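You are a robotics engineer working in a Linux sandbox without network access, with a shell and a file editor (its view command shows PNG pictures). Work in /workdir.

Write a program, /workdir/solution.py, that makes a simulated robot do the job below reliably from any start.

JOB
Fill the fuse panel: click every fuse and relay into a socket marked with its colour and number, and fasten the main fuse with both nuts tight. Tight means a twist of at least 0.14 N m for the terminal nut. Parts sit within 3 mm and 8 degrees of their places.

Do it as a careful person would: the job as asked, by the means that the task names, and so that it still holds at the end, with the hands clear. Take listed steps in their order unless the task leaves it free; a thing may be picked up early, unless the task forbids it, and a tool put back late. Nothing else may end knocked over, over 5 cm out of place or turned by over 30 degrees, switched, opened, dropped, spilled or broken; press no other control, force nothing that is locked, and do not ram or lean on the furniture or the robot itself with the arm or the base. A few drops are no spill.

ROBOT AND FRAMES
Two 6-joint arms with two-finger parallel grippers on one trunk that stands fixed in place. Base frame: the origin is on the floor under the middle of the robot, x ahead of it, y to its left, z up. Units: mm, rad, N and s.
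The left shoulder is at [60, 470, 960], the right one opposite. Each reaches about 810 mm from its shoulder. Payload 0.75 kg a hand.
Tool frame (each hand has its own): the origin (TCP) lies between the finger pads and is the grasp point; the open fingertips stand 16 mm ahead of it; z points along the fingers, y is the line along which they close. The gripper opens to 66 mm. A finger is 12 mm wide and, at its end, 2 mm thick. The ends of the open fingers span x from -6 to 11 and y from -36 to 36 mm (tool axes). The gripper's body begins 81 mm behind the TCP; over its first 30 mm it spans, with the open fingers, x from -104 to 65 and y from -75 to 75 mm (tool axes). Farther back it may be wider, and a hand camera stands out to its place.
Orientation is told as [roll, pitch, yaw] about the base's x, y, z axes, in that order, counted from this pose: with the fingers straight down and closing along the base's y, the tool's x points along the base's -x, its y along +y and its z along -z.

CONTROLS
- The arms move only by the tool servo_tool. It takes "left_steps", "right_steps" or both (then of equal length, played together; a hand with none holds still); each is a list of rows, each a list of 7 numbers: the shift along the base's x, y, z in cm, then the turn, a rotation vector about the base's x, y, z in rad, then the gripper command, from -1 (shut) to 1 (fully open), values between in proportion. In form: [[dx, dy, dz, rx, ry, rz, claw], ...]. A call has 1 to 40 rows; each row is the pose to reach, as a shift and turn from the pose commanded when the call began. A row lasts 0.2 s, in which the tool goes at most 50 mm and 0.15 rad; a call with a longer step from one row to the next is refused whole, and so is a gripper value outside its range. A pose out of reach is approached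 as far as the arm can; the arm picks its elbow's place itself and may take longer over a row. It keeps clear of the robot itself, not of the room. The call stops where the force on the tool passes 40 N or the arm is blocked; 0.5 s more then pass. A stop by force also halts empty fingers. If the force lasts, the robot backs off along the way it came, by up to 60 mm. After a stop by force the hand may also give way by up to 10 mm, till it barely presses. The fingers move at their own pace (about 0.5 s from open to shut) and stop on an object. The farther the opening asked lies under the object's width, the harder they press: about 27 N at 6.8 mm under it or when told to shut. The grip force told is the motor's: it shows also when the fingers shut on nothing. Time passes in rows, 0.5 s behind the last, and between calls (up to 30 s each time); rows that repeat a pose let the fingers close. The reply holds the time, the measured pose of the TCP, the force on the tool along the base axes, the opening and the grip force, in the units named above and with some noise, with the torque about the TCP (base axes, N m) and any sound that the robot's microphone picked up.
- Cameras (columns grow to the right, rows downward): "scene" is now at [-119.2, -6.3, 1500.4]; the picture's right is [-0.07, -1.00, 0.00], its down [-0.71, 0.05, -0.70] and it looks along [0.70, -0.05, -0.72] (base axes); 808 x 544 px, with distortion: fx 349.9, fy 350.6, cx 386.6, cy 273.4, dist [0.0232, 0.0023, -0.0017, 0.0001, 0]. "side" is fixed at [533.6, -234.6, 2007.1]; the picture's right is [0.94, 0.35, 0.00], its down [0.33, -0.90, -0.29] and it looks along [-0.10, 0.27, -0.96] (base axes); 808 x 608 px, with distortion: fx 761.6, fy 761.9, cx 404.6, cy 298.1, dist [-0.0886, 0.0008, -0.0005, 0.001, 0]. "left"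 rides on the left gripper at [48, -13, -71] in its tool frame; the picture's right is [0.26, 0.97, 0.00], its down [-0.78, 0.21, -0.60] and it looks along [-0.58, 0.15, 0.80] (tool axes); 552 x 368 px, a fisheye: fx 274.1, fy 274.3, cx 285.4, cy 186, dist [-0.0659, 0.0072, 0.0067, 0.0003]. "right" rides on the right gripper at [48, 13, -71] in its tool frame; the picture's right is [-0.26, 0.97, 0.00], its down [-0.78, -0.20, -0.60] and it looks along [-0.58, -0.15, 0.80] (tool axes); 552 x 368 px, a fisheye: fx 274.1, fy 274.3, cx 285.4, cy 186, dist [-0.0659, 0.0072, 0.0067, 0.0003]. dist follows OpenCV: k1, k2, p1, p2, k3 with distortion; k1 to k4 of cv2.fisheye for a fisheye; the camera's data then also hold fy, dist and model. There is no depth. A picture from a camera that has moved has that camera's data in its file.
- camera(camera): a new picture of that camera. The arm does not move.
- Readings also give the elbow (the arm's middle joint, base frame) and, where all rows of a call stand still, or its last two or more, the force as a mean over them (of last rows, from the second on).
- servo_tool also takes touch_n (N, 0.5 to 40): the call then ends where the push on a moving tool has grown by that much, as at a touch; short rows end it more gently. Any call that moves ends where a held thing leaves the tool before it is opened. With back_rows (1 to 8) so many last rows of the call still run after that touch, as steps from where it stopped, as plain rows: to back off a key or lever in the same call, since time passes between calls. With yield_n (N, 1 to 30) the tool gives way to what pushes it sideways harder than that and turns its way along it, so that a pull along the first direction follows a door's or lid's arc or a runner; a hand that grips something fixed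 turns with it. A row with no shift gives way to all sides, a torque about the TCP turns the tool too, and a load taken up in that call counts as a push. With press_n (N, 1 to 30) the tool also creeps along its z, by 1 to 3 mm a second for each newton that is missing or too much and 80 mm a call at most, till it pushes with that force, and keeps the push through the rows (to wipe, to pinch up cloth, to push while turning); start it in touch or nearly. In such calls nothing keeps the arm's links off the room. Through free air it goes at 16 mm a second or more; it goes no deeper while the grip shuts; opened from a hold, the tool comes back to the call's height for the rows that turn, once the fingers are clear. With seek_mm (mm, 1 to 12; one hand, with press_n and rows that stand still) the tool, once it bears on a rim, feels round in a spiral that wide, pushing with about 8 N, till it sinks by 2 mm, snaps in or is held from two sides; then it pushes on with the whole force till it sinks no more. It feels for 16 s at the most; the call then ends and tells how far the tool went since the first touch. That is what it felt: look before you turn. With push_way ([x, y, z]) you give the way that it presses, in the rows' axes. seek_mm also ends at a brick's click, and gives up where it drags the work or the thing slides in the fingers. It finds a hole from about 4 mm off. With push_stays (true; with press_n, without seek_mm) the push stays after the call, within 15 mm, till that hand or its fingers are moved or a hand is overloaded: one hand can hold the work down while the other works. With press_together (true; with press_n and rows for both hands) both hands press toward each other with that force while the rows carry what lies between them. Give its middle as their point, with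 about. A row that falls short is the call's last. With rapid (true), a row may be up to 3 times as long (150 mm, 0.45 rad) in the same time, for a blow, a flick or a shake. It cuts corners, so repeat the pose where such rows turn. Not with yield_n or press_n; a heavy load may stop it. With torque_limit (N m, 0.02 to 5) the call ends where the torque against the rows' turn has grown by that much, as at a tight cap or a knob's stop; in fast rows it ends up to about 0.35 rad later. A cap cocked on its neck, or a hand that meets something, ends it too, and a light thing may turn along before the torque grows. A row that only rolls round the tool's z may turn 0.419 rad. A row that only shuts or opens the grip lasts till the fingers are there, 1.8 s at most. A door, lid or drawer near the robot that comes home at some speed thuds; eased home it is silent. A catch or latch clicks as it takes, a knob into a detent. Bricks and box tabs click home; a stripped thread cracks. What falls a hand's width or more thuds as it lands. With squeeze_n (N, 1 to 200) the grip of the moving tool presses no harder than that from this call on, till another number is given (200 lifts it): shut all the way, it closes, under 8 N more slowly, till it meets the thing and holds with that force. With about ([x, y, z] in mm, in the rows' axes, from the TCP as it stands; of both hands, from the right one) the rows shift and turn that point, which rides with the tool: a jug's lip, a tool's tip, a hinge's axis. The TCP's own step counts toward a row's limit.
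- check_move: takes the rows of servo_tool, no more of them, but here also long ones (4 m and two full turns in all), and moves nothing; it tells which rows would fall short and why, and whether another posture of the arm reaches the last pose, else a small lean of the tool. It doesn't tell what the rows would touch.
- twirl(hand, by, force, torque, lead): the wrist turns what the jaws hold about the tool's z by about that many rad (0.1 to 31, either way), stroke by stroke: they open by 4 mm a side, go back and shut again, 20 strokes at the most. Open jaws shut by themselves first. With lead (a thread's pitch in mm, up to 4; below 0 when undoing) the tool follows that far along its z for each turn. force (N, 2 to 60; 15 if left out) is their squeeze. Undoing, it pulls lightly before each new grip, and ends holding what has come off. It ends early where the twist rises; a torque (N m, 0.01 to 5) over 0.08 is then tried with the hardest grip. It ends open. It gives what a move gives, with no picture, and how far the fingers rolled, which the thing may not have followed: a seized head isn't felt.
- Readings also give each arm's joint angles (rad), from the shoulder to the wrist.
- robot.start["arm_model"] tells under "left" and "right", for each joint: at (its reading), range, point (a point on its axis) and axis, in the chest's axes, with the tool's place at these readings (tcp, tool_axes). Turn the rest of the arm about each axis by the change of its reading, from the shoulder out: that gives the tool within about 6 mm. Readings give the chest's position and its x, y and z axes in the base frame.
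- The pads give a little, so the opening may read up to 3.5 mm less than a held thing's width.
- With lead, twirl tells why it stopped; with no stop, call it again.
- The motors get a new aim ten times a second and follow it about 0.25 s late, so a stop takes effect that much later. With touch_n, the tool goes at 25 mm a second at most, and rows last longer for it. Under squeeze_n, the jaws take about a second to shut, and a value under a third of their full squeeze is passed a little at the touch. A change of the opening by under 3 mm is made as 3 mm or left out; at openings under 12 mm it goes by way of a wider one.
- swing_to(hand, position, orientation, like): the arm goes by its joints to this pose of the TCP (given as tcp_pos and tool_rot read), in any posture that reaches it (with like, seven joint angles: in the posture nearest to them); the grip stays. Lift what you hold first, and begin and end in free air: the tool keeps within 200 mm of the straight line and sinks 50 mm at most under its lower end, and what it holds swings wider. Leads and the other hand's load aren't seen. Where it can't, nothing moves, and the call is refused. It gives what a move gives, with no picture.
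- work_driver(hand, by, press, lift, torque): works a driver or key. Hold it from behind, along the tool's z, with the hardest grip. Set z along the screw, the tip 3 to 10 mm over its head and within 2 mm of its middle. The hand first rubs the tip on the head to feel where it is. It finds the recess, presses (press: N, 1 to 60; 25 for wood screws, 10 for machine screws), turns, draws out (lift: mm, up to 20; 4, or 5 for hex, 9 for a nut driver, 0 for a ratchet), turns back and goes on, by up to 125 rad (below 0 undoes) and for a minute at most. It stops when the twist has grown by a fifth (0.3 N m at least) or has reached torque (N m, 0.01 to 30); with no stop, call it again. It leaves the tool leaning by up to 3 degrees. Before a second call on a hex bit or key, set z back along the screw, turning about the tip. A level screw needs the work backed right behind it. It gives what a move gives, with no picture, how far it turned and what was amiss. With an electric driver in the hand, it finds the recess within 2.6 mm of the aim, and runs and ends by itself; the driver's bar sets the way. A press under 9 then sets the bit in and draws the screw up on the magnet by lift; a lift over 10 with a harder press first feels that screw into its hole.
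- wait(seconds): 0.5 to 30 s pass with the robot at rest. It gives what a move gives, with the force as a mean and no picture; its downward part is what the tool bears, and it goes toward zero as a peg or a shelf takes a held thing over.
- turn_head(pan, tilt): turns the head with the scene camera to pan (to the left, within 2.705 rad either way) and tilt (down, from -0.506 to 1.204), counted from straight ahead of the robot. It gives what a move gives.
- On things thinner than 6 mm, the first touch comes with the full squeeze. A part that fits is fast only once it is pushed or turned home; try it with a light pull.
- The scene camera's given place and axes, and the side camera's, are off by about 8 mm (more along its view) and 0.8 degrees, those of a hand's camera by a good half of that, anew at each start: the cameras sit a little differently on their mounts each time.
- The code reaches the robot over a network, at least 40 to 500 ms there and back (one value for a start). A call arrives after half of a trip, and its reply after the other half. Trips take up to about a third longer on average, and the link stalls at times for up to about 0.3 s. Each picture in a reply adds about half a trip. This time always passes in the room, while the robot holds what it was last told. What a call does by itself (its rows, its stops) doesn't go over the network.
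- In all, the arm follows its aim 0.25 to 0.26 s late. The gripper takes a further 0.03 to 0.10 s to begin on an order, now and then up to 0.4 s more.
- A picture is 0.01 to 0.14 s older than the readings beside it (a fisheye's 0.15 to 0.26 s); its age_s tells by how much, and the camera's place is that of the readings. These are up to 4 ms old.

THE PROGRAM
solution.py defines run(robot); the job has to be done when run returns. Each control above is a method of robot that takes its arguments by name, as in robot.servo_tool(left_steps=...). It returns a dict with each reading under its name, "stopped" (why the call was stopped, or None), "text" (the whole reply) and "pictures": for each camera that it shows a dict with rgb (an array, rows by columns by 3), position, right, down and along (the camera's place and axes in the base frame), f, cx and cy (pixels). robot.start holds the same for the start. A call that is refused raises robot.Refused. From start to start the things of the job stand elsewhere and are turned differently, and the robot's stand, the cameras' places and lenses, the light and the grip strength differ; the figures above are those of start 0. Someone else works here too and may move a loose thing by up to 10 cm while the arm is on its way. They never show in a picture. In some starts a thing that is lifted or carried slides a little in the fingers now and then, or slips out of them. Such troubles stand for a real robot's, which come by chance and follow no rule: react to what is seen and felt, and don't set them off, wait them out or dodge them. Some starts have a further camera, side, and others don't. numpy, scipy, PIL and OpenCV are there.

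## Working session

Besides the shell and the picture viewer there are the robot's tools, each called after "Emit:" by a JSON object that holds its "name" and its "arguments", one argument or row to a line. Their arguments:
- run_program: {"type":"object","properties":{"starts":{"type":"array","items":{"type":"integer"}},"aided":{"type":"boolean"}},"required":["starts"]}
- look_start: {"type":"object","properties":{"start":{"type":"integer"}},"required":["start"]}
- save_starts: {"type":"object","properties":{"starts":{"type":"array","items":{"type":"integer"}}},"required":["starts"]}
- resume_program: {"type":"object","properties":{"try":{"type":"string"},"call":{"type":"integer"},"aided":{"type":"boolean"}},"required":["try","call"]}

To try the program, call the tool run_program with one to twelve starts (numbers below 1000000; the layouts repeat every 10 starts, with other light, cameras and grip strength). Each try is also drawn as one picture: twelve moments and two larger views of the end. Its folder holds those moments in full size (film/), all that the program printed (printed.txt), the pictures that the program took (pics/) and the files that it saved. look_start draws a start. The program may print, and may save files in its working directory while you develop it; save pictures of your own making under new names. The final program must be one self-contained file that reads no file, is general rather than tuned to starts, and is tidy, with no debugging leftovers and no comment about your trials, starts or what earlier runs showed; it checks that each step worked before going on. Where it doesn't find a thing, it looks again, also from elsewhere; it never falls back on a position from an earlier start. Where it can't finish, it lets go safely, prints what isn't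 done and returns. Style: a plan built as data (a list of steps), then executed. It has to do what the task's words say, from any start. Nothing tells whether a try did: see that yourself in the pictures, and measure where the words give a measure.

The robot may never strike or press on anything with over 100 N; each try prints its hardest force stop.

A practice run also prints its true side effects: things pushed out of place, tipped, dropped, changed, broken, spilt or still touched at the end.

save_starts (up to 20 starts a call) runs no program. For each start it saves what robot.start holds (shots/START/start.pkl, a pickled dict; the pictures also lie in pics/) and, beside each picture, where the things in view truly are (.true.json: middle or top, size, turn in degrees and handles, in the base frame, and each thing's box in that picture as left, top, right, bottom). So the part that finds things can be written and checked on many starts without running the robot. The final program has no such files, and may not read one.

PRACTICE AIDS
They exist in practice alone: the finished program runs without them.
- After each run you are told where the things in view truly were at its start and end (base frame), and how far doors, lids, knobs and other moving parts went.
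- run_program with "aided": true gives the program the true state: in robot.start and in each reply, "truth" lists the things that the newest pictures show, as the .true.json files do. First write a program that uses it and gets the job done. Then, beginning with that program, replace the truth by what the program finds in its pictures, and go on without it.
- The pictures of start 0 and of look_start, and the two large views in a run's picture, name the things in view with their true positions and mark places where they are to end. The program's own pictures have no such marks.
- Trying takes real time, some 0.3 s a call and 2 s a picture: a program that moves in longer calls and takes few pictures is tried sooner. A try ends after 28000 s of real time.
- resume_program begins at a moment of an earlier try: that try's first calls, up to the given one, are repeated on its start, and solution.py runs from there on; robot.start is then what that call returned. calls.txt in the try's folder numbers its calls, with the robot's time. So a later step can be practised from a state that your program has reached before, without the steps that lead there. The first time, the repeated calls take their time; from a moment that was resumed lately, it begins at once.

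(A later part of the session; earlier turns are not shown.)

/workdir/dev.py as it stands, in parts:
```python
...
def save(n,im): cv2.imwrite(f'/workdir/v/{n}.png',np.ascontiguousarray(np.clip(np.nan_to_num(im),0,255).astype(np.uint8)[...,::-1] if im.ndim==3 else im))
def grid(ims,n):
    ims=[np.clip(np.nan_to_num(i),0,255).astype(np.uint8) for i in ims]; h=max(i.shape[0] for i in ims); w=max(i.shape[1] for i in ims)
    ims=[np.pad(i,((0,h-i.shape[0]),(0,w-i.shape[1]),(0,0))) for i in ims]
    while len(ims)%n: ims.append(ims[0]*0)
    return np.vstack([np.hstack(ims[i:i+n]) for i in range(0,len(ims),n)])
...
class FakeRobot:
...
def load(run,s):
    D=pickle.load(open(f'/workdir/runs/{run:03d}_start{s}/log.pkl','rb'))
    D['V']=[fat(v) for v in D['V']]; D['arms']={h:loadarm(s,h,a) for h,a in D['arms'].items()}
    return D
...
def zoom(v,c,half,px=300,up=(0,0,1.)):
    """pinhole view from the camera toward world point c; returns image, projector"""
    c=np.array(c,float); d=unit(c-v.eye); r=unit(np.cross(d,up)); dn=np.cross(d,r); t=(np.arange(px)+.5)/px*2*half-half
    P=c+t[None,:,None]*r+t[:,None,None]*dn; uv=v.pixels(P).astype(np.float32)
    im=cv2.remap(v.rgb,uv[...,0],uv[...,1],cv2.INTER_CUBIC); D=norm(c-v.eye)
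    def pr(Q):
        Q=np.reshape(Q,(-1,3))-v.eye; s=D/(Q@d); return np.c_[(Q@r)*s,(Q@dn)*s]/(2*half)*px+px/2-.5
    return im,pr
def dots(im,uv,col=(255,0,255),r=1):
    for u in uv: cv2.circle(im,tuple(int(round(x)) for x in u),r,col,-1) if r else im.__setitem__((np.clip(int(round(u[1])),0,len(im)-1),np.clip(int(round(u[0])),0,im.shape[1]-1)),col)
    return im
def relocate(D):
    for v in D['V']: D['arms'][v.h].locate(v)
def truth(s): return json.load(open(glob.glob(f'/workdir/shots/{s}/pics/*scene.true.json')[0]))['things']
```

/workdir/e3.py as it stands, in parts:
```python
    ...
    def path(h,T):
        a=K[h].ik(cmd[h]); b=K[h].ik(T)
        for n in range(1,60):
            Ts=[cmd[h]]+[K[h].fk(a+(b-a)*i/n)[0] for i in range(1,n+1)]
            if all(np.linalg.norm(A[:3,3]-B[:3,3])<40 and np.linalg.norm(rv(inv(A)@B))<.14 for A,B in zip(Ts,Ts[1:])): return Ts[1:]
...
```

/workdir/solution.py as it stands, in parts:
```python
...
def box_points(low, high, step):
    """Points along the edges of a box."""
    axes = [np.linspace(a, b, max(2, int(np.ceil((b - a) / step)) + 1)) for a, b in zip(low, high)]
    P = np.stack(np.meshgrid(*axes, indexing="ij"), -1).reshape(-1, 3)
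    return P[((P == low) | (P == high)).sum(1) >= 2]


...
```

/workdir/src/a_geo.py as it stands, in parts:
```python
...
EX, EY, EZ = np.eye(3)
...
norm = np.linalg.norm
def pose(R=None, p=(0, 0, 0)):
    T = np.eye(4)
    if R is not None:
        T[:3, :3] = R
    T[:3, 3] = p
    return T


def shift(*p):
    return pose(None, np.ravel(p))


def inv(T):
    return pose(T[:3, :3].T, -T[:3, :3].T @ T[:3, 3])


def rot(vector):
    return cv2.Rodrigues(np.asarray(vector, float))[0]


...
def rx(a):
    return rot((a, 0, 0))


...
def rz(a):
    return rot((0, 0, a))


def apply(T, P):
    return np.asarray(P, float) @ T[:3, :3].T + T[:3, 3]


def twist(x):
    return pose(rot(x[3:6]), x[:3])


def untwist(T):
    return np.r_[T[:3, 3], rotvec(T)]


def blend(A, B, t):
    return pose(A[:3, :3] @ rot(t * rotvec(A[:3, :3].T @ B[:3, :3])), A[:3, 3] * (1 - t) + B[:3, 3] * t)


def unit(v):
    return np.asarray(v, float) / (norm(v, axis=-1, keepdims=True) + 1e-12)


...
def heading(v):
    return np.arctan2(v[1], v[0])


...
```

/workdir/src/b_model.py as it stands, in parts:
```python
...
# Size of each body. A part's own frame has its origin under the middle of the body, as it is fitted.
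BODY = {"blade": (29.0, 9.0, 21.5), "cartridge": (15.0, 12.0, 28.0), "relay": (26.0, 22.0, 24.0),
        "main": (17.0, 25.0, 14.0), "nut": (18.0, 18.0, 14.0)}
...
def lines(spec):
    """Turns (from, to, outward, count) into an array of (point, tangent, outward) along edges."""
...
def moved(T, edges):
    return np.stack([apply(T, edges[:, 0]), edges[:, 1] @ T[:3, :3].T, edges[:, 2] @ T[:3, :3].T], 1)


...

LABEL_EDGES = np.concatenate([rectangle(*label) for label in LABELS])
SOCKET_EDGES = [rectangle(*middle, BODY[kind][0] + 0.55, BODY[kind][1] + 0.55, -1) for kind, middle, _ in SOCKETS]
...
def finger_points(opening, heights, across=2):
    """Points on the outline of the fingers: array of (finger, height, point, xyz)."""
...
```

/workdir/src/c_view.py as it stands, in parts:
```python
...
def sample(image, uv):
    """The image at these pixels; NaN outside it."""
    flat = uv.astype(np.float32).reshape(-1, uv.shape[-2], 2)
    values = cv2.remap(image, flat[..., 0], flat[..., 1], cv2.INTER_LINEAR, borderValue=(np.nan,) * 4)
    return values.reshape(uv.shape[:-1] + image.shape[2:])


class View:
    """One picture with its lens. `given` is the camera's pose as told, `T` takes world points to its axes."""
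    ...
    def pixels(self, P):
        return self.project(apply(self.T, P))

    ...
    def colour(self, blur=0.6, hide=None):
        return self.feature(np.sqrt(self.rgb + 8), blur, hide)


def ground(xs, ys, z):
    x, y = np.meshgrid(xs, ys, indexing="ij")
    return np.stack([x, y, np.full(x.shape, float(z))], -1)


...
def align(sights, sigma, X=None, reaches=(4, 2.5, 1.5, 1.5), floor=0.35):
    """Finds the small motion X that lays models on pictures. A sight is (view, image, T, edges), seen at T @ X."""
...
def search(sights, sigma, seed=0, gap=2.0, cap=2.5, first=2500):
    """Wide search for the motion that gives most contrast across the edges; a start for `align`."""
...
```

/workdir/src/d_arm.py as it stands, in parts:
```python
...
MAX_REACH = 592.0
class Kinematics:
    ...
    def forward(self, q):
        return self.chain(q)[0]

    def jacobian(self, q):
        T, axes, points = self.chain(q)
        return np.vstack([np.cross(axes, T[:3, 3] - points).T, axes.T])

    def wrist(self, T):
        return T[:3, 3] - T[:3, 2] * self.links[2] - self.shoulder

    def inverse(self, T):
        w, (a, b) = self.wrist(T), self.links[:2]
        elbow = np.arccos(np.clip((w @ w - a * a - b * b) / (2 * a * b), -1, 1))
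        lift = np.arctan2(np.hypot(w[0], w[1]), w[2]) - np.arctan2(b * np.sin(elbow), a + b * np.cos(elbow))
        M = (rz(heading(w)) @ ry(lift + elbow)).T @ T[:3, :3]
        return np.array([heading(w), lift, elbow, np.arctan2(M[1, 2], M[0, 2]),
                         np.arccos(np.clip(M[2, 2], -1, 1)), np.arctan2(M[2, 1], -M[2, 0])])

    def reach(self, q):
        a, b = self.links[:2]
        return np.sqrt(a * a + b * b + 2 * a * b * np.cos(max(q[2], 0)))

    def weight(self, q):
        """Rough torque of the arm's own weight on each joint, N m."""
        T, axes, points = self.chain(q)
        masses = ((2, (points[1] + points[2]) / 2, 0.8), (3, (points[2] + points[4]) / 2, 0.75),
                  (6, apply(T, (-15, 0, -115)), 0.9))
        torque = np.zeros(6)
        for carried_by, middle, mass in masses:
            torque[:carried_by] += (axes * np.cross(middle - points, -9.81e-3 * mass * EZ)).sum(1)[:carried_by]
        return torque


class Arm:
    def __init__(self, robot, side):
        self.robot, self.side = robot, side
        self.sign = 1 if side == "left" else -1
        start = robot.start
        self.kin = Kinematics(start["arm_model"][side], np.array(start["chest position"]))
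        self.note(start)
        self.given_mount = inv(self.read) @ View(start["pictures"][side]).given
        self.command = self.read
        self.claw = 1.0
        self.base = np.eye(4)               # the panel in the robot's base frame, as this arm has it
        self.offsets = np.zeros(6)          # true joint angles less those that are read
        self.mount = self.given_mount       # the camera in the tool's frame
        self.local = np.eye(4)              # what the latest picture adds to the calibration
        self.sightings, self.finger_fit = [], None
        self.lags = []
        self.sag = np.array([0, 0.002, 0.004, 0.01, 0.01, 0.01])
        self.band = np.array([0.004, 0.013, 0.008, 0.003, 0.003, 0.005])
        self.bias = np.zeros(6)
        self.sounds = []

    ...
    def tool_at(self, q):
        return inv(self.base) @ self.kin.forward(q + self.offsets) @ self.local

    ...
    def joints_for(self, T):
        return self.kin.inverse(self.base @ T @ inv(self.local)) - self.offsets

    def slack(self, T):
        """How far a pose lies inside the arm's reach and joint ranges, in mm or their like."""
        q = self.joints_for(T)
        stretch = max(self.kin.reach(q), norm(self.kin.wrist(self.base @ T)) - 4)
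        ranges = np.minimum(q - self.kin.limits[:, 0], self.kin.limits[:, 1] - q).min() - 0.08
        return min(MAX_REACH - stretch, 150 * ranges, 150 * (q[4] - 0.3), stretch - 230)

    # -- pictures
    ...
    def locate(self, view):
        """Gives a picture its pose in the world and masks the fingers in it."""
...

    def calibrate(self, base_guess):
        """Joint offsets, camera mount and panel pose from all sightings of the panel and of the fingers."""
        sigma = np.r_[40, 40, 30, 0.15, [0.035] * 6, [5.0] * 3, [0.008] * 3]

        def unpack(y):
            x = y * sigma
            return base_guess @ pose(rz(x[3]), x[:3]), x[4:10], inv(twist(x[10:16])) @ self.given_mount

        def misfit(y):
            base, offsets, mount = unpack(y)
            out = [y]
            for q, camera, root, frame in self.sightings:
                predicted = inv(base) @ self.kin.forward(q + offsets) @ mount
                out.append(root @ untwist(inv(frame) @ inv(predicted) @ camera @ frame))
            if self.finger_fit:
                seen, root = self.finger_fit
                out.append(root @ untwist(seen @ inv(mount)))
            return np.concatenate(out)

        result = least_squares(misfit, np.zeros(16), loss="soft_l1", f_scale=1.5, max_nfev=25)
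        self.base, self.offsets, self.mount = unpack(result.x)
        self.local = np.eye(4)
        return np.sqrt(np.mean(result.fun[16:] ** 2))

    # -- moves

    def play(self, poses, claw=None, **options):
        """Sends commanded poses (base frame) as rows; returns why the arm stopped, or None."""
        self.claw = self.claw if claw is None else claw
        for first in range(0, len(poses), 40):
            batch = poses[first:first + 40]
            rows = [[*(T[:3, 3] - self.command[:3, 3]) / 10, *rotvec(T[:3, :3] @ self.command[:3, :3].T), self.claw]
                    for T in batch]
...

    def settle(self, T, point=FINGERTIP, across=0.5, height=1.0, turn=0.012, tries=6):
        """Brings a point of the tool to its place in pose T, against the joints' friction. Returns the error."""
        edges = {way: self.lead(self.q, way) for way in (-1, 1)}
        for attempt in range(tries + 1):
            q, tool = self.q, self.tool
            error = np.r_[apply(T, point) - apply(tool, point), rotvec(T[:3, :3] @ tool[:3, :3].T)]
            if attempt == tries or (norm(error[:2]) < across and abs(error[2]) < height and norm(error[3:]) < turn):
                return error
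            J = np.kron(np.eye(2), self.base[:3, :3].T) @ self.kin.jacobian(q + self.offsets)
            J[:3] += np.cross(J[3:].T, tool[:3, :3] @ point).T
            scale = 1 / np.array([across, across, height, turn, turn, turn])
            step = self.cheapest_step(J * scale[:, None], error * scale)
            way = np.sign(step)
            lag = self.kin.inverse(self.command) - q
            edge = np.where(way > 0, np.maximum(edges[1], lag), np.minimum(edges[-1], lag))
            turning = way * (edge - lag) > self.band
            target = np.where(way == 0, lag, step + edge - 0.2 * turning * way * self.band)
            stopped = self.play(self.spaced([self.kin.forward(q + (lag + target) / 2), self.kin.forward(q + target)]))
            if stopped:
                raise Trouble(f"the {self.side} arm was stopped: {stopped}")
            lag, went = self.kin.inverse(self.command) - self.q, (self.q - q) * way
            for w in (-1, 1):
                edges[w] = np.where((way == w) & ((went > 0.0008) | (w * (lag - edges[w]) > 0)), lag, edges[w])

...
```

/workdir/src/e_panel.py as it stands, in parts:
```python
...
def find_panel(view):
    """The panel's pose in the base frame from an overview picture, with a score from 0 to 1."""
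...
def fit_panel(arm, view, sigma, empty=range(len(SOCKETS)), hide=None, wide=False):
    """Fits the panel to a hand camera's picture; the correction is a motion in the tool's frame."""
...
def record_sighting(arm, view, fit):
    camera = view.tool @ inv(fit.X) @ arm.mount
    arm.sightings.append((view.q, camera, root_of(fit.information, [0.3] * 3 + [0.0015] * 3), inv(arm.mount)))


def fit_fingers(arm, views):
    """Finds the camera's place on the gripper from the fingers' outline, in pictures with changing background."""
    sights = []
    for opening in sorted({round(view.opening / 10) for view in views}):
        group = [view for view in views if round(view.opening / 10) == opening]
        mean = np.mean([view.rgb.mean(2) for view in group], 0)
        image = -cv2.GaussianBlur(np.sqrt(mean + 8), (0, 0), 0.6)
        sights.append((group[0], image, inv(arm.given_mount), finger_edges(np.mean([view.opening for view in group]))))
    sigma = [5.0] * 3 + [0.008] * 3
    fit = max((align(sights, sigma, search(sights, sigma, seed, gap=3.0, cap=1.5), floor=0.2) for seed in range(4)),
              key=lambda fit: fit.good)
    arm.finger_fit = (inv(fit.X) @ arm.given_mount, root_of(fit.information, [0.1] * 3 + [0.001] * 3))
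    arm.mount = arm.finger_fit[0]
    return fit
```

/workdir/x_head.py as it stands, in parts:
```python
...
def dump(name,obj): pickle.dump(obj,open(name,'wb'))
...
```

View /workdir/v/a.png

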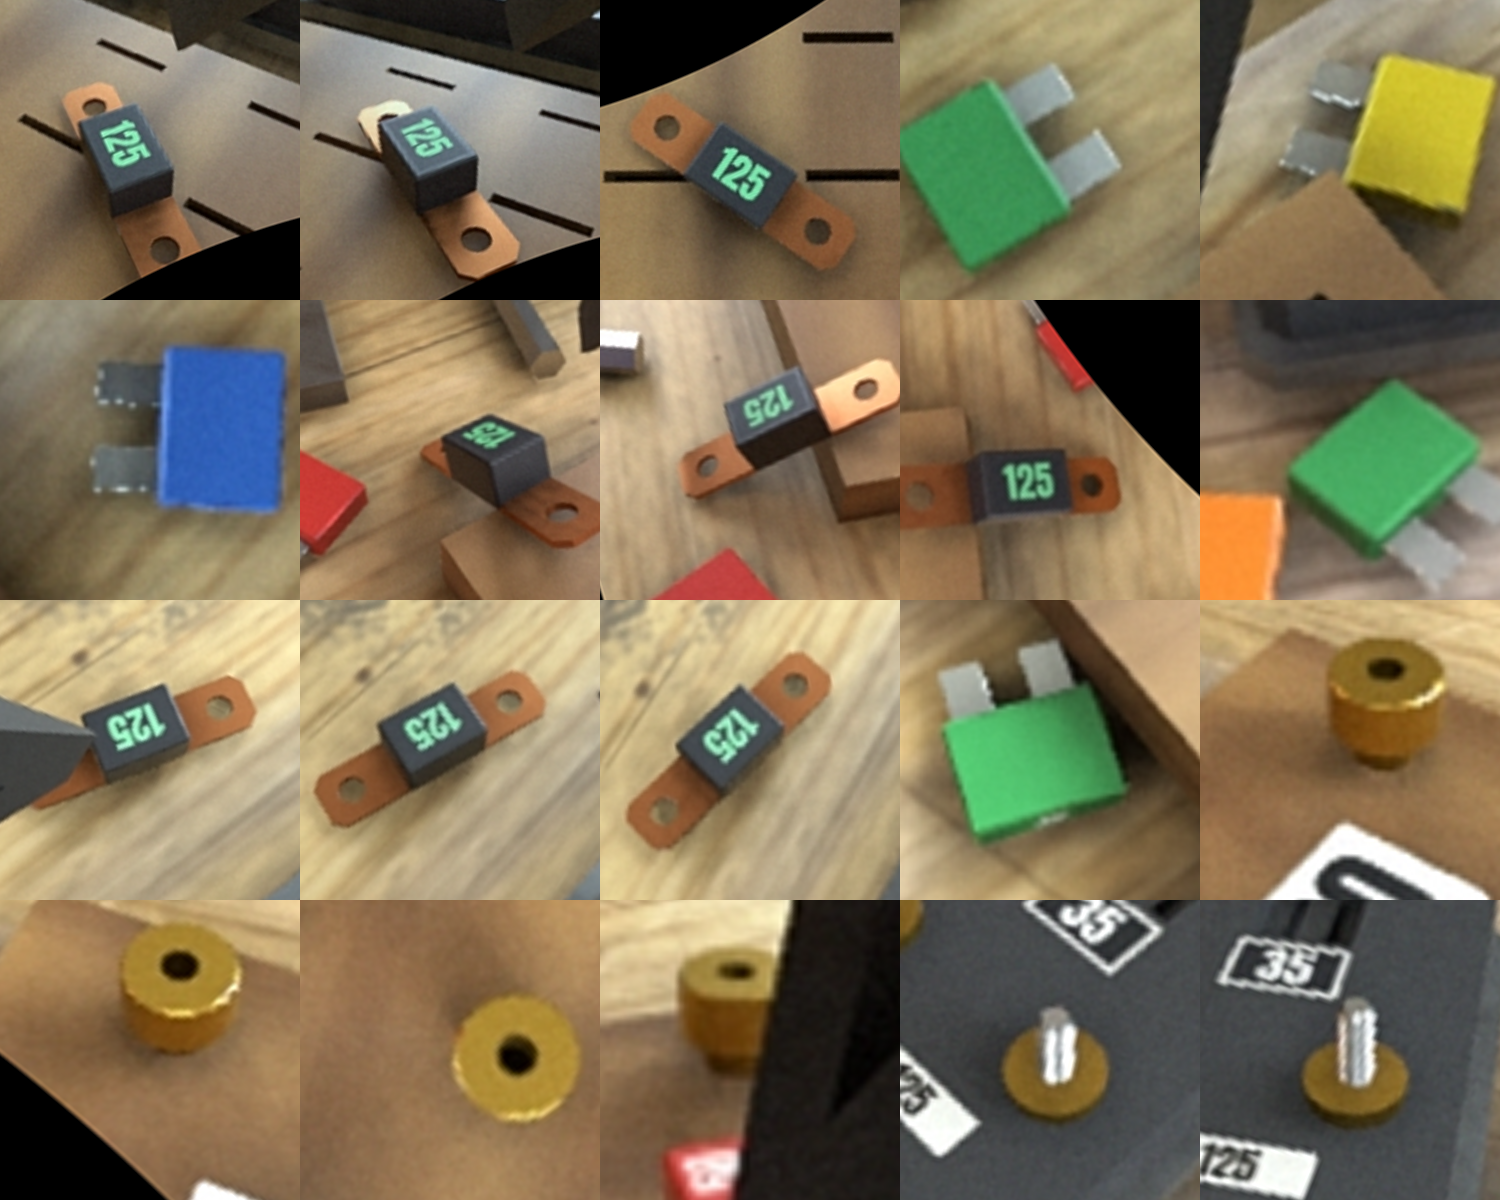

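```bash
cd /workdir && cat > src/f_room.py <<'E'
# ----------------------------------------------------------------------------------------------
# Solids: what hides what, what touches what, and which edges show.
# ----------------------------------------------------------------------------------------------

def box_points(low, high, step):
    """Points along the edges of a box."""
    axes = [np.linspace(a, b, max(2, int(np.ceil((b - a) / step)) + 1)) for a, b in zip(low, high)]
    P = np.stack(np.meshgrid(*axes, indexing="ij"), -1).reshape(-1, 3)
    return P[((P == low) | (P == high)).sum(1) >= 2]


HAND_BODY = np.concatenate([box_points(np.array(low), np.array(high), 26) for low, high in (
    ((42, -26, -92), (66, 0, -66)), ((-110, -24, -140), (-55, 24, -90)), ((-25, -78, -115), (25, 78, -81)),
    ((-40, -40, -200), (40, 40, -115)))])
FINGER_HEIGHTS = np.array([16.0, 12, 8, 3, -3, -10, -18, -27, -37, -47, -60, -72])


def hand_points(arm, opening):
    return np.r_[finger_points(opening, FINGER_HEIGHTS, 3).reshape(-1, 3), HAND_BODY * (1, arm.sign, 1)]


class Solid:
    """A box, or an upright cylinder that fills it, between two corners in the frame T."""

    def __init__(self, low, high, is_round=False, T=np.eye(4)):
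        low, high = np.array(low, float), np.array(high, float)
        self.T, self.half, self.round = T @ shift((low + high) / 2), (high - low) / 2, is_round

    def at(self, T):
        return Solid(-self.half, self.half, self.round, T @ self.T)

    def local(self, P):
        return (P - self.T[:3, 3]) @ self.T[:3, :3]

    def distance(self, P):
        Q = self.local(P)
        d = np.abs(Q) - self.half
        if self.round:
            d = np.stack([np.hypot(Q[..., 0], Q[..., 1]) - self.half[0], d[..., 2]], -1)
        return np.sqrt((np.maximum(d, 0) ** 2).sum(-1)) + np.minimum(d.max(-1), 0)

    def entry(self, eye, P, grow=0.0):
        """The share of the way from the eye to each point at which the solid is met; infinite if it is not."""
        a, half = self.local(eye), self.half + grow
        d = self.local(P) - a + 1e-9
        ends = (-half - a) / d, (half - a) / d
        enter, leave = np.minimum(*ends).max(-1), np.maximum(*ends).min(-1)
        if self.round:
            dd = (d[..., :2] ** 2).sum(-1)
            middle = -(d[..., :2] @ a[:2]) / dd
            square = middle ** 2 - (a[:2] @ a[:2] - half[0] ** 2) / dd
            chord = np.sign(square) * np.sqrt(np.abs(square))
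            enter, leave = np.maximum(enter, middle - chord), np.minimum(leave, middle + chord)
        return np.where((enter < leave) & (enter > 0), enter, np.inf)

    def points(self, step):
        if not self.round:
            return apply(self.T, box_points(-self.half, self.half, step))
        ring = np.array([(np.cos(a), np.sin(a), z) for a in np.arange(12) * np.pi / 6 for z in (-1, 1)])
        return apply(self.T, ring * self.half)

    def edges(self, eye, step=2.0):
        """The edges and outlines that face the eye."""
        eye, half, spec = self.local(eye), self.half - min(0.25, self.half.min() / 4), []
        if self.round:
            side = np.arccos(min(1, half[0] / norm(eye[:2])))
            for a in heading(eye) + np.array([-side, side]):
                out = np.array([np.cos(a), np.sin(a), 0])
                spec.append(((out - 0.7 * EZ) * half, (out + 0.7 * EZ) * half, out, int(half[2]) + 1))
            for out, end in itertools.product(circle(0, 0, 0, 1, 28)[:, 0], (-1, 1)):
                p = (out + end * EZ) * half
                if max((eye - p) @ out, end * (eye - p)[2]) > 0:
                    spec.append((p - np.cross(EZ, out), p + np.cross(EZ, out), out + end * EZ, 1))
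        else:
            for k, s, t in itertools.product(range(3), (-1, 1), (-1, 1)):
                along, u, v = np.roll(np.eye(3), -k, 0) * [[1], [s], [t]]
                p, length = (u + v) * half, half[k] - 1.2
                if length > 0.5 and max((eye - p) @ u, (eye - p) @ v) > 0:
                    spec.append((p - length * along, p + length * along, u + v, int(2 * length / step) + 1))
        return moved(self.T, lines(spec))


def in_sight(eye, P, solids, grow=-0.6):
    free = np.ones(P.shape[:-1], bool)
    for solid in solids:
        free &= solid.entry(eye, P, grow) > 1
    return free


def part_edges(kind, eye):
    """The edges of a part that an eye at this place in the part's frame can see."""
    solids = SOLIDS[kind]
    edges = np.concatenate([solid.edges(eye) for solid in solids] + [circle(*hole, 14) for hole in HOLES.get(kind, ())])
    for solid in solids:
        edges = edges[solid.entry(eye, edges[:, 0], -0.4) > 1]
    return edges


SOLIDS = {
    "blade": [Solid((-14.5, -4.5, 0), (14.5, 4.5, 22)), Solid((-11.5, -1, -12), (-3.5, 1, 0)), Solid((3.5, -1, -12), (11.5, 1, 0))],
    "cartridge": [Solid((-7.5, -6, 0), (7.5, 6, 28))],
    "relay": [Solid((-13, -11, 0), (13, 11, 24)), Solid((-9, -6, -12), (9, -4, 0)), Solid((-9, 4, -12), (9, 6, 0))],
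    "main": [Solid((-12.5, -8.5, 0), (12.5, 8.5, 14)), Solid((-34, -8, 0), (-12.5, 8, 1.5)), Solid((12.5, -8, 0), (34, 8, 1.5))],
    "nut": [Solid((-10, -10, 8), (10, 10, 19), True), Solid((-5.5, -5.5, 0), (5.5, 5.5, 8), True)],
}
HOLES = {"main": [(-25, 0, 1.5, -3.3), (25, 0, 1.5, -3.3)], "nut": [(0, 0, 19, -3.0)]}


E
python - <<'E'
s=open('/workdir/src/b_model.py').read()
s=s.replace('''LABEL_EDGES =''','''def circle(x, y, z, radius, count):
    """Edge points of a level circle; a negative radius makes it a hole."""
    a = np.arange(count) * 2 * np.pi / count
    out = np.c_[np.cos(a), np.sin(a), 0 * a]
    return np.stack([(x, y, z) + radius * out, np.cross(EZ, out), out], 1)


LABEL_EDGES =''')
open('/workdir/src/b_model.py','w').write(s)
E
cat > t5.py <<'E'
from dev import *
def fitpart(kind,T,V,sigma,occ=(),wide=True):
    for it in range(2):
        S=[]
        for v in V:
            E=part_edges(kind,apply(inv(T),v.eye)); E=E[in_sight(v.eye,apply(T,E[:,0]),occ)]
            S.append((v,v.colour(),v.T@T,E))
        X=search(S,sigma) if it==0 and wide else None
        f=align(S,sigma,X,floor=.2); T=T@f.X
    return T,f,S
def near(V,c,n,dmax=150):
    return sorted([v for v in V if 30<(u:=v.pixels(c))[0]<520 and 30<u[1]<340 and not v.hidden[int(u[1]),int(u[0])] and norm(v.eye-c)<dmax and apply(v.T,c)[2]>30],key=lambda v:norm(v.eye-c))[:n]
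def show(kind,T,v,half):
    im,pr=zoom(v,apply(T,SOLIDS[kind][0].T[:3,3]*(.5 if kind=='blade' else .8 if kind=='nut' else 1)),half,400); return dots(im,pr(apply(T,part_edges(kind,apply(inv(T),v.eye))[:,0])))
if __name__=='__main__':
  ims=[]
  D=load(6,0); relocate(D); a=D['arms']['left']; V=[v for v in D['V'] if v.h=='left']
  for t in truth(0)[:5]:
    c=np.array(t['centre'])-(528,82,830); vs=near(V,c,4)
    if not vs: continue
    if t['name']=='main fuse':
        T,f,S=fitpart('main',pose(rz(np.radians(t['yaw'])),c-(0,0,7)),vs,[3,3,.3,.01,.01,.05]); print(t['name'],c,untwist(T).round(1),f.good,f.seen); ims+=[show('main',T,v,40) for v in vs[:3]]
    else:
        best=max((fitpart('blade',pose(rz(np.radians(t['yaw'])+k*np.pi/2)@rx(np.pi/2),c+(0,0,.5))@shift(0,0,-5),vs,[3,.3,3,.01,.05,.01]) for k in range(4)),key=lambda r:r[1].good)
        T,f,S=best; print(t['name'],c,apply(T,(0,0,5)).round(1),t['yaw'],np.degrees(heading(T[:3,2])).round(),f.good,f.seen); ims+=[show('blade',T,vs[0],24)]
  V=[v for v in D['V'] if v.h=='right']
  c=np.array([80,-198,-2.]); vs=near(V,c,6,200)
  T,f,S=fitpart('nut',shift(c-(0,0,9)),vs,[4,4,2,.01,.01,.001]); print(untwist(T).round(1),f.good,f.seen); ims+=[show('nut',T,v,17) for v in vs[:5]]
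  save('a',grid(ims,4))
E
python t5.py
```

```text
main fuse [-40. 216.  -4.] [-41.1 216.5  -9.3   0.   -0.    2.5] 428 690
[  89.  -197.7  -13.3    0.    -0.     0. ] 290 420
```

View /workdir/v/a.png

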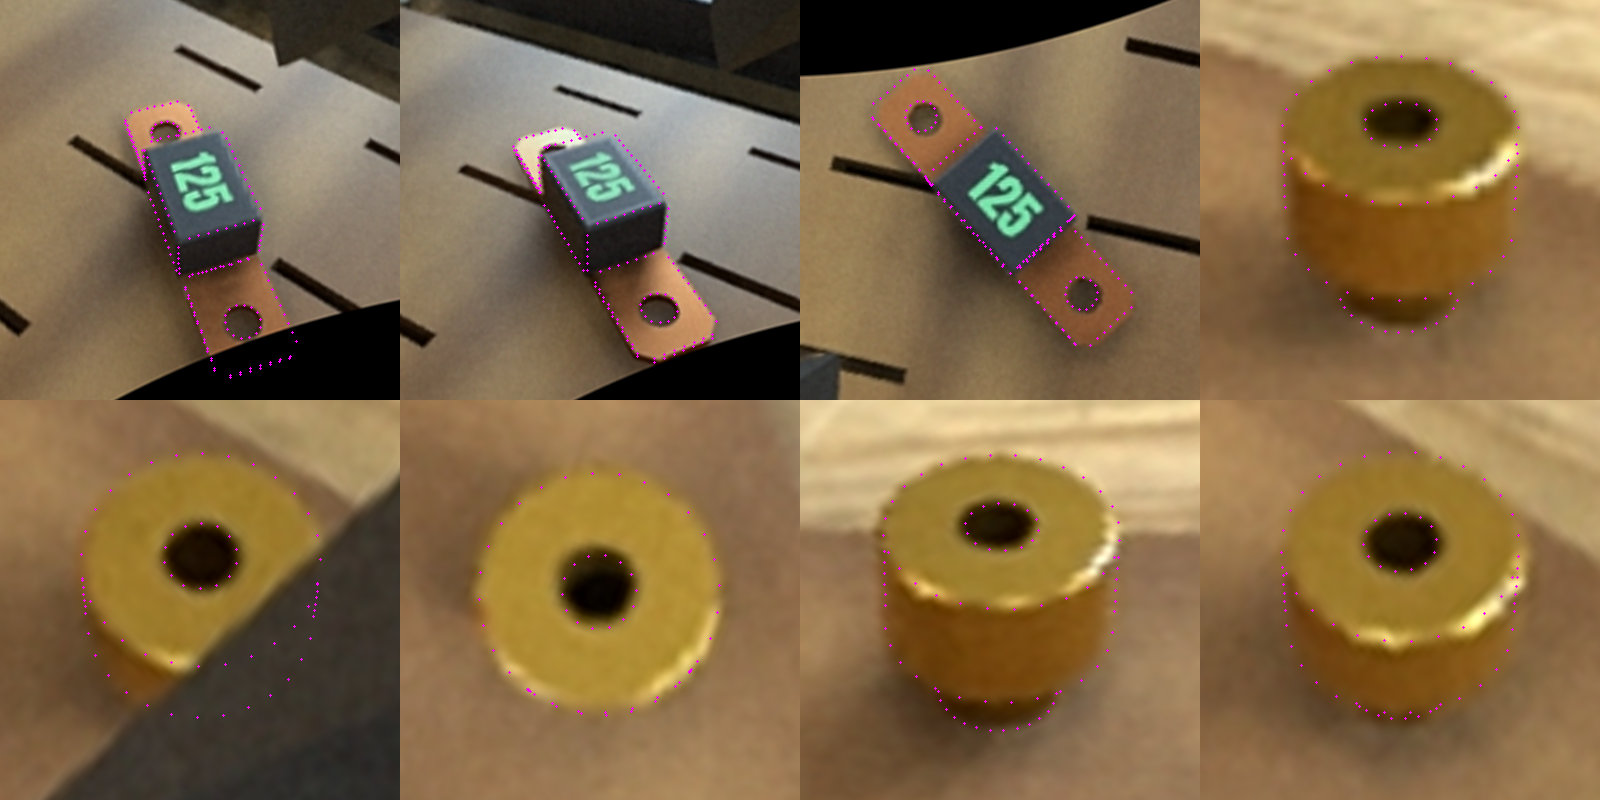

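```bash
cd /workdir && cat > t6.py <<'E'
from dev import *
M=[1,1,1,1e3,1e3,1e3]
def views5(s,h):
    L=pickle.load(open(f'runs/005_start{s}/log.pkl','rb')); sc,Tp=find_panel(View([l for l in L if l['tag']=='scene'][0]['pic']))
    arm=Arm(FakeRobot(s),h); arm.base=Tp; V=[]
    for l in L:
        if l['tag'] in('cal',) and l['c']==h:
            v=View(l['pic']); v.q=arm.kin.inverse(v.given@inv(arm.given_mount)); v.opening=l['r'][h+'_opening']; v.bare=v.hidden; v.tag=l['tag']; V.append(v)
    return arm,Tp,V
out=[]
for s in (0,1,3,6):
    D=load(6,s)
    for h,a in D['arms'].items():
        if not a.sightings: continue
        ff=a.finger_fit; r1=a.calibrate(D['Tp']); m1=a.mount; b1=a.base
        a.finger_fit=None; r0=a.calibrate(D['Tp']); m0=a.mount
        d=untwist(ff[0]@inv(m0))
        print(s,h,round(r0,2),round(r1,2),'finger-vs-kin',(d*M).round(1),'mount',(untwist(m0@inv(a.given_mount))*M).round(1),'sig',(np.sqrt(np.diag(np.linalg.inv(ff[1].T@ff[1])))*M).round(1))
E
python t6.py
```

```text
0 left 0.56 1.58 finger-vs-kin [-1.6  0.4  0.6 -0.5 -0.1  3.9] mount [-2.9 -1.7 -0.2  2.5 -2.8  0.8] sig [0.1 0.1 0.2 1.9 3.  1.8]
0 right 0.88 2.04 finger-vs-kin [-1.4 -1.7  1.4  1.4 -0.5  6.8] mount [-1.7  3.3 -1.1 -3.  -1.6 -0.2] sig [0.1 0.1 0.2 1.8 2.8 1.6]
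1 left 1.11 1.12 finger-vs-kin [ 0.2 -0.2  0.4 -0.5  3.5  1.3] mount [ 7.7  1.3 -2.3 -6.4 -2.9  0.3] sig [0.1 0.1 0.2 1.9 3.1 1.9]Traceback (most recent call last):
  File "/workdir/t6.py", line 17, in <module>
    d=untwist(ff[0]@inv(m0))
              ~~^^^
TypeError: 'NoneType' object is not subscriptable
```

```bash
cd /workdir && cat > t6.py <<'E'
from dev import *
import os
M=[1,1,1,1e3,1e3,1e3]
if not os.path.exists('sight.pkl'):
  out=[]
  for s in (0,14,8,3):
    L=pickle.load(open(f'runs/005_start{s}/log.pkl','rb')); sc,Tp=find_panel(View([l for l in L if l['tag']=='scene'][0]['pic']))
    for h in('left','right'):
        arm=Arm(FakeRobot(s),h); arm.base=Tp; V=[]
        for l in L:
            if l['tag'] in('cal','fing') and l['c']==h:
                v=View(l['pic']); v.q=arm.kin.inverse(v.given@inv(arm.given_mount)); v.opening=l['r'][h+'_opening']; v.bare=v.hidden; v.tag=l['tag']; V.append(v)
        fit_fingers(arm,V)
        for i,v in enumerate([v for v in V if v.tag=='cal']):
            arm.locate(v); n=len(arm.sightings)
            f=fit_panel(arm,v,[14]*3+[.04]*3 if n==0 else [5]*3+[.025]*3 if n<4 else [2]*3+[.01]*3,wide=n<5)
            if f.support>.6: record_sighting(arm,v,f); arm.calibrate(Tp) if n<10 else None
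        out.append((s,h,Tp,{k:v for k,v in arm.__dict__.items() if k in('sightings','finger_fit','given_mount')}))
  for s in (0,1,3,6):
    D=load(6,s)
    for h,a in D['arms'].items():
        if a.finger_fit: out.append((s,h,D['Tp'],{k:v for k,v in a.__dict__.items() if k in('sightings','finger_fit','given_mount')}))
  pickle.dump(out,open('sight.pkl','wb'))
out=pickle.load(open('sight.pkl','rb'))
def cal(a,Tp,ext):
    sig=np.r_[40,40,30,.15,[.035]*6,[5.]*3,[.008]*3,np.array([.003,.003,.02,.02])*('flex' in ext),np.array([2,2.])*('len' in ext),np.ones(6)*.01*('gain' in ext),np.ones(2)*.005*('tilt' in ext)]
    L0=a.kin.links.copy(); W=[a.kin.weight(s[0]) for s in a.sightings]; qm=np.mean([s[0] for s in a.sightings],0)
    def res(y,raw=False):
        x=y*sig; base=Tp@pose(rot((x[28],x[29],x[3])),x[:3]); m=inv(twist(x[10:16]))@a.given_mount; a.kin.links=L0+[x[20],x[21],0]; o=[y]; R=[]
        for (q,cam,root,fr),w in zip(a.sightings,W):
            e=untwist(inv(fr)@inv(inv(base)@a.kin.forward(q+x[4:10]+w*np.r_[0,x[16:20],0]+x[22:28]*(q-qm))@m)@cam@fr); o.append(root@e); R.append(e)
        a.kin.links=L0
        return (x,m,np.array(R)) if raw else np.concatenate(o)
    r=least_squares(res,np.zeros(30),loss='soft_l1',f_scale=1.5,max_nfev=25); return (r.cost,)+res(r.x,True)
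for s,h,Tp,st in out:
    a=Arm(FakeRobot(s),h); a.__dict__.update(st); o=f'{s} {h[0]} {len(a.sightings)}'
    for ext in('','flex','len','gain','tilt'):
        c,x,m,R=cal(a,Tp,ext); o+=f' {ext}:{c:.0f}'
        if ext=='': o+=str((untwist(a.finger_fit[0]@inv(m))*M).round(1))+str((np.median(abs(R),0)*1.48*M).round(1))
        if ext=='flex': o+=str((x[16:20]*1e3).round(1))
    print(o)
E
time python t6.py
```

```text
0 l 32 :50[-1.8  0.6  0.2 -0.1  2.2  1.8][0.2 0.3 0.4 2.2 1.1 0.7] flex:46[ 0.3 -1.4  2.2  4.2] len:45 gain:41 tilt:38
0 r 32 :41[-1.4 -1.6  1.3 -0.6  1.7  5. ][0.3 0.3 0.3 1.2 1.1 0.8] flex:40[-0.1  0.4  1.6 -1.2] len:40 gain:40 tilt:23
14 l 32 :70[ 0.6  0.3  0.9  3.6  2.9 -1.3][0.2 0.3 0.4 2.3 1.8 1.4] flex:66[ 0.3 -0.2  4.9  0.5] len:69 gain:63 tilt:64
14 r 32 :149[-1.5  1.2  2.   2.6 -1.1 -3. ][0.5 0.4 0.6 1.9 1.1 2.2] flex:148[-0.4  1.4  1.8  4.5] len:147 gain:140 tilt:126
8 l 32 :62[-1.2  1.   0.5  1.6  3.3  4.5][0.2 0.2 0.2 1.9 1.9 0.8] flex:61[ 0.2 -0.6 -2.3  0.3] len:62 gain:59 tilt:61
8 r 28 :39[-2.1 -0.6  1.4  1.3 -0.8  0.8][0.2 0.2 0.3 1.2 1.1 1. ] flex:38[-0.2  2.4 -0.4 -1.4] len:38 gain:38 tilt:39
3 l 32 :81[ 0.4 -0.3  0.7 -1.2  3.3 -5.9][0.3 0.4 0.2 1.3 1.7 1.4] flex:76[ 0.2  1.3 -4.1 -1.8] len:80 gain:76 tilt:74
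3 r 32 :96[-0.5  1.4  1.   1.3  0.2 -3.8][0.3 0.3 0.6 1.8 2.1 1.1] flex:95[-0.6  0.4 -0.8 -2.2] len:93 gain:90 tilt:70
0 l 12 :12[-1.6  0.4  0.6 -0.5 -0.1  3.9][0.1 0.2 0.1 1.6 1.5 1. ] flex:11[ 0.2 -0.   1.9 -0.4] len:12 gain:11 tilt:12
0 r 12 :23[-1.4 -1.7  1.4  1.4 -0.5  6.8][0.5 0.2 0.3 1.3 2.2 0.6] flex:23[-0.2  1.9  0.8  3.8] len:23 gain:23 tilt:13
1 l 12 :36[ 0.2 -0.2  0.4 -0.5  3.5  1.3][0.3 0.2 0.3 2.4 2.7 0.9] flex:35[-0.2 -0.3 -0.2 -4.1] len:36 gain:35 tilt:36
3 l 12 :48[ 0.4 -0.4  1.4  3.   4.7 -1.2][0.4 0.3 0.4 2.6 1.1 1.8] flex:46[-0.6  3.4 -2.1  2.5] len:46 gain:41 tilt:41
6 l 12 :36[-0.1 -0.9  0.4 -2.1 -2.2  1.3][0.3 0.2 0.6 1.6 1.5 1.1] flex:35[ 0.3 -1.6 -0.6  4. ] len:35 gain:35 tilt:35
real	3m4.761s
user	3m3.797s
sys	0m1.439s
```

```bash
cd /workdir && python - <<'E'
s=open('src/a_geo.py').read()
s=s.replace('''def blend(''','''def adjoint(T):
    """Takes a small motion (shift, turn) from a frame to the frame that this one has the pose T in."""
    R = T[:3, :3]
    return np.block([[R, np.cross(T[:3, 3], R.T).T], [0 * R, R]])


def blend(''')
open('src/a_geo.py','w').write(s)

s=open('src/d_arm.py').read()
a=s.index('    def wrist(self, T)'); b=s.index('    def weight(self, q)')
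s=s[:a]+'''    def wrist(self, T):
        return T[..., :3, 3] - T[..., :3, 2] * self.links[2] - self.shoulder

    def inverse(self, T):
        """Joint angles for a pose, or for each of a stack of poses."""
        (x, y, z), (a, b) = np.moveaxis(self.wrist(T), -1, 0), self.links[:2]
        waist = np.arctan2(y, x)
        elbow = np.arccos(np.clip((x * x + y * y + z * z - a * a - b * b) / (2 * a * b), -1, 1))
        lift = np.arctan2(np.hypot(x, y), z) - np.arctan2(b * np.sin(elbow), a + b * np.cos(elbow))
        forearm = Rotation.from_euler("ZY", np.stack([waist, lift + elbow], -1)).as_matrix()
        M = np.swapaxes(forearm, -1, -2) @ T[..., :3, :3]
        return np.stack([waist, lift, elbow, np.arctan2(M[..., 1, 2], M[..., 0, 2]),
                         np.arccos(np.clip(M[..., 2, 2], -1, 1)), np.arctan2(M[..., 2, 1], -M[..., 2, 0])], -1)

    def reach(self, q):
        a, b = self.links[:2]
        return np.sqrt(a * a + b * b + 2 * a * b * np.cos(np.maximum(q[..., 2], 0)))

'''+s[b:]
s=s.replace('''        self.mount = self.given_mount       # the camera in the tool's frame
''','''        self.hand = np.eye(4)               # the true tool frame in that of the arm's model
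        self.mount = self.given_mount       # the camera in the tool's frame
''')
s=s.replace("self.kin.forward(q + self.offsets) @ self.local","self.kin.forward(q + self.offsets) @ self.hand @ self.local")
s=s.replace("self.base @ T @ inv(self.local))","self.base @ T @ inv(self.hand @ self.local))")
s=s.replace('''        stretch = max(self.kin.reach(q), norm(self.kin.wrist(self.base @ T)) - 4)
        ranges = np.minimum(q - self.kin.limits[:, 0], self.kin.limits[:, 1] - q).min() - 0.08
        return min(MAX_REACH - stretch, 150 * ranges, 150 * (q[4] - 0.3), stretch - 230)
''','''        stretch = np.maximum(self.kin.reach(q), norm(self.kin.wrist(self.base @ T), axis=-1) - 4)
        ranges = np.minimum(q - self.kin.limits[:, 0], self.kin.limits[:, 1] - q).min(-1) - 0.08
        return np.min([MAX_REACH - stretch, 150 * ranges, 150 * (q[..., 4] - 0.3), stretch - 230], 0)
''')
a=s.index('    def calibrate('); b=s.index('    # -- moves')
s=s[:a]+'''    def calibrate(self, base_guess):
        """Panel pose, joint offsets, hand and camera mount from all sightings of the panel and of the fingers."""
        prior = 1 / np.r_[40, 40, 30, 0.004, 0.004, 0.15, [0.035] * 6, [1.3] * 3, [0.004] * 3, [5.0] * 3, [0.008] * 3]
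        self.local, one = np.eye(4), np.eye(6)
        for _ in range(6):
            now = np.r_[untwist(inv(base_guess) @ self.base), self.offsets, untwist(self.hand),
                        untwist(self.mount @ inv(self.given_mount))]
            blocks = []
            for q, camera, root in self.sightings:
                tool, J = self.tool_at(q), self.kin.jacobian(q + self.offsets)
                J = np.kron(np.eye(2), (self.base @ tool)[:3, :3].T) @ J
                blocks.append(root @ np.c_[-adjoint(inv(tool)), J, one, one, untwist(inv(tool) @ camera @ inv(self.mount))])
            if self.finger_fit:
                seen, root = self.finger_fit
                blocks.append(root @ np.c_[np.zeros((6, 18)), one, untwist(seen @ inv(self.mount))])
            rows = np.concatenate([block / (1 + block[:, -1] @ block[:, -1] / 12) ** 0.25 for block in blocks])
            step = np.linalg.lstsq(np.r_[rows[:, :-1], np.diag(prior)], np.r_[rows[:, -1], -prior * now], rcond=None)[0]
            self.base, self.offsets = self.base @ twist(step[:6]), self.offsets + step[6:12]
            self.hand, self.mount = self.hand @ twist(step[12:18]), twist(step[18:]) @ self.mount
        return np.sqrt(np.mean(rows[:, -1] ** 2))

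'''+s[b:]
a=s.index('    def settle(')
s=s[:a].rstrip()+'\n\n\n'
open('src/d_arm.py','w').write(s)
s=open('src/e_panel.py').read()
s=s.replace(", [0.0015] * 3), inv(arm.mount)))","XX").replace("[0.0015] * 3), inv(arm.mount)))","[0.0015] * 3)))").replace("    arm.mount = arm.finger_fit[0]\n","")
open('src/e_panel.py','w').write(s)
s=open('src/f_room.py').read()
a=s.index('HAND_BODY ='); b=s.index('FINGER_HEIGHTS')
s=s[:a]+'''HAND_BODY = np.concatenate(
    [box_points(np.array(low), np.array(high), 26) for low, high in (
        ((42, -26, -92), (66, 0, -66)), ((-25, -78, -115), (25, 78, -81)), ((-40, -40, -200), (40, 40, -115)))]
    + [[(x, y, z) for y in (-22, 0, 22)] for x, z in ((-102, -97), (-112, -119), (-83, -105), (-62, -112))])
'''+s[b:]
s=s.replace('Solid((-10, -10, 8), (10, 10, 19), True), Solid((-5.5, -5.5, 0), (5.5, 5.5, 8), True)','Solid((-10, -10, 6.5), (10, 10, 17), True), Solid((-5.5, -5.5, 0), (5.5, 5.5, 6.5), True)').replace('(0, 0, 19, -3.0)','(0, 0, 17, -3.2)')
open('src/f_room.py','w').write(s)
E
cat > t6.py <<'E'
from dev import *
M=[1,1,1,1e3,1e3,1e3]
for s,h,Tp,st in pickle.load(open('sight.pkl','rb')):
    a=Arm(FakeRobot(s),h); a.__dict__.update(st); a.sightings=[x[:3] for x in a.sightings]; a.base=Tp; t=time.time(); r=a.calibrate(Tp); r2=a.calibrate(Tp)
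    print(s,h[0],round(r,2),round(r2,2),(untwist(a.base)*M).round(1),(untwist(a.hand)*M).round(1),round(time.time()-t,2))
E
python t6.py; cat > t7.py <<'E'
from dev import *
for s in range(10):
    print(s,[ (t['name'][0:2],*np.round(t['centre'][:2]).astype(int).tolist(),int(t['yaw'])) for t in truth(s) if 'blade' in t['name'] or 'main' in t['name']][:1],len(truth(s)))
E
python t7.py
```

```text
0 l 0.61 0.61 [533.6  88.8 832.    0.7  -4.2  11. ] [ 1.7 -0.5 -0.1 -0.5 -1.5  0.2] 0.15
0 r 0.46 0.46 [536.1  77.  834.2  -1.5  -5.8  -8. ] [ 1.4  1.6 -1.2  1.1 -1.  -0.1] 0.14
14 l 0.77 0.77 [487.6 131.9 833.3  -0.8  -4.1  -3.2] [-0.6 -0.2 -0.7 -3.1 -2.3 -0.8] 0.15
14 r 1.06 1.06 [472.3 129.6 833.1  -1.9  -7.8   2.7] [ 1.5 -1.3 -1.7 -1.6  0.7 -0.2] 0.15
8 l 0.77 0.77 [475.2 129.6 828.5   2.2   2.4  -3.3] [ 1.2 -1.  -0.4 -1.5 -2.2  0.3] 0.15
8 r 0.64 0.64 [483.1 129.5 830.3  -0.1   1.   -3.9] [ 2.1  0.5 -1.3 -1.4  0.9 -0.7] 0.13
3 l 0.83 0.83 [569.   27.3 826.4   2.    5.6  -6.8] [-0.3  0.3 -0.8  1.1 -2.3 -0. ] 0.15
3 r 0.79 0.79 [580.6  35.7 831.   -3.7  -4.5   7.1] [ 0.5 -1.6 -1.  -0.1 -0.4  0.3] 0.14
0 l 0.51 0.51 [533.2  89.3 831.8  -0.9  -1.2  11.3] [ 1.6 -0.4 -0.4  0.5 -0.2  0.2] 0.06
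0 r 0.53 0.53 [533.2  79.3 833.9  -3.5  -6.2  -0.5] [ 1.1  1.6 -0.9 -0.7 -0.  -0.2] 0.06
1 l 0.87 0.87 [467.6 123.  828.9   1.6   2.3  -9.8] [-0.1  0.2 -0.4  0.1 -2.5  0.1] 0.06
3 l 0.97 0.97 [571.7  27.1 829.9  -5.4   5.9  -2. ] [-0.5  0.3 -0.7 -1.3 -2.9 -0.1] 0.06
6 l 0.93 0.93 [482.6 131.8 829.5   2.1   0.6   1.1] [ 0.   0.9 -0.4  1.6  1.1 -0.4] 0.06
0 [('ma', 488, 298, 145)] 16
1 [('ma', 600, 379, 1)] 16
2 [('ma', 575, 271, -113)] 16
3 [('ma', 545, 200, -15)] 16
4 [('ma', 568, 294, 160)] 16
5 [('ma', 663, 322, -161)] 16
6 [('ma', 618, 217, 75)] 16
7 [('ma', 610, 314, -7)] 16
8 [('ma', 430, 329, 101)] 16
9 [('ma', 514, 346, 3)] 16
```

```bash
cd /workdir && cat >> dev.py <<'E'
def recal(D):
    for h,a in D['arms'].items():
        if a.sightings: a.sightings=[x[:3] for x in a.sightings]; a.calibrate(D['Tp'])
    relocate(D)
def mosaic(V,xs,ys,z):
    P=ground(xs,ys,z); acc=[]; 
    for v in V:
        im=v.rgb.copy(); im[v.hidden]=np.nan; x=sample(im,v.pixels(P)); d=P-v.eye; x[(apply(v.T,P)[...,2]<10)|(-unit(d)[...,2]<.6)|(norm(d,axis=-1)>230)]=np.nan; acc.append(x)
    import warnings; warnings.simplefilter('ignore')
    return np.nanmedian(acc,0)
E
cat > t8.py <<'E'
from dev import *
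D=load(6,0); recal(D)
xs=np.arange(150,-150,-.5)
L=mosaic([v for v in D['V'] if v.h=='left'],xs,np.arange(330,100,-.5),-11)
R=mosaic([v for v in D['V'] if v.h=='right'],xs,np.arange(-100,-330,-.5),-11)
D=load(6,6); recal(D)
L2=mosaic([v for v in D['V'] if v.h=='left'],xs,np.arange(330,100,-.5),-11)
save('a',grid([L,R,L2],3))
E
python t8.py
```

```text
(no output)
```

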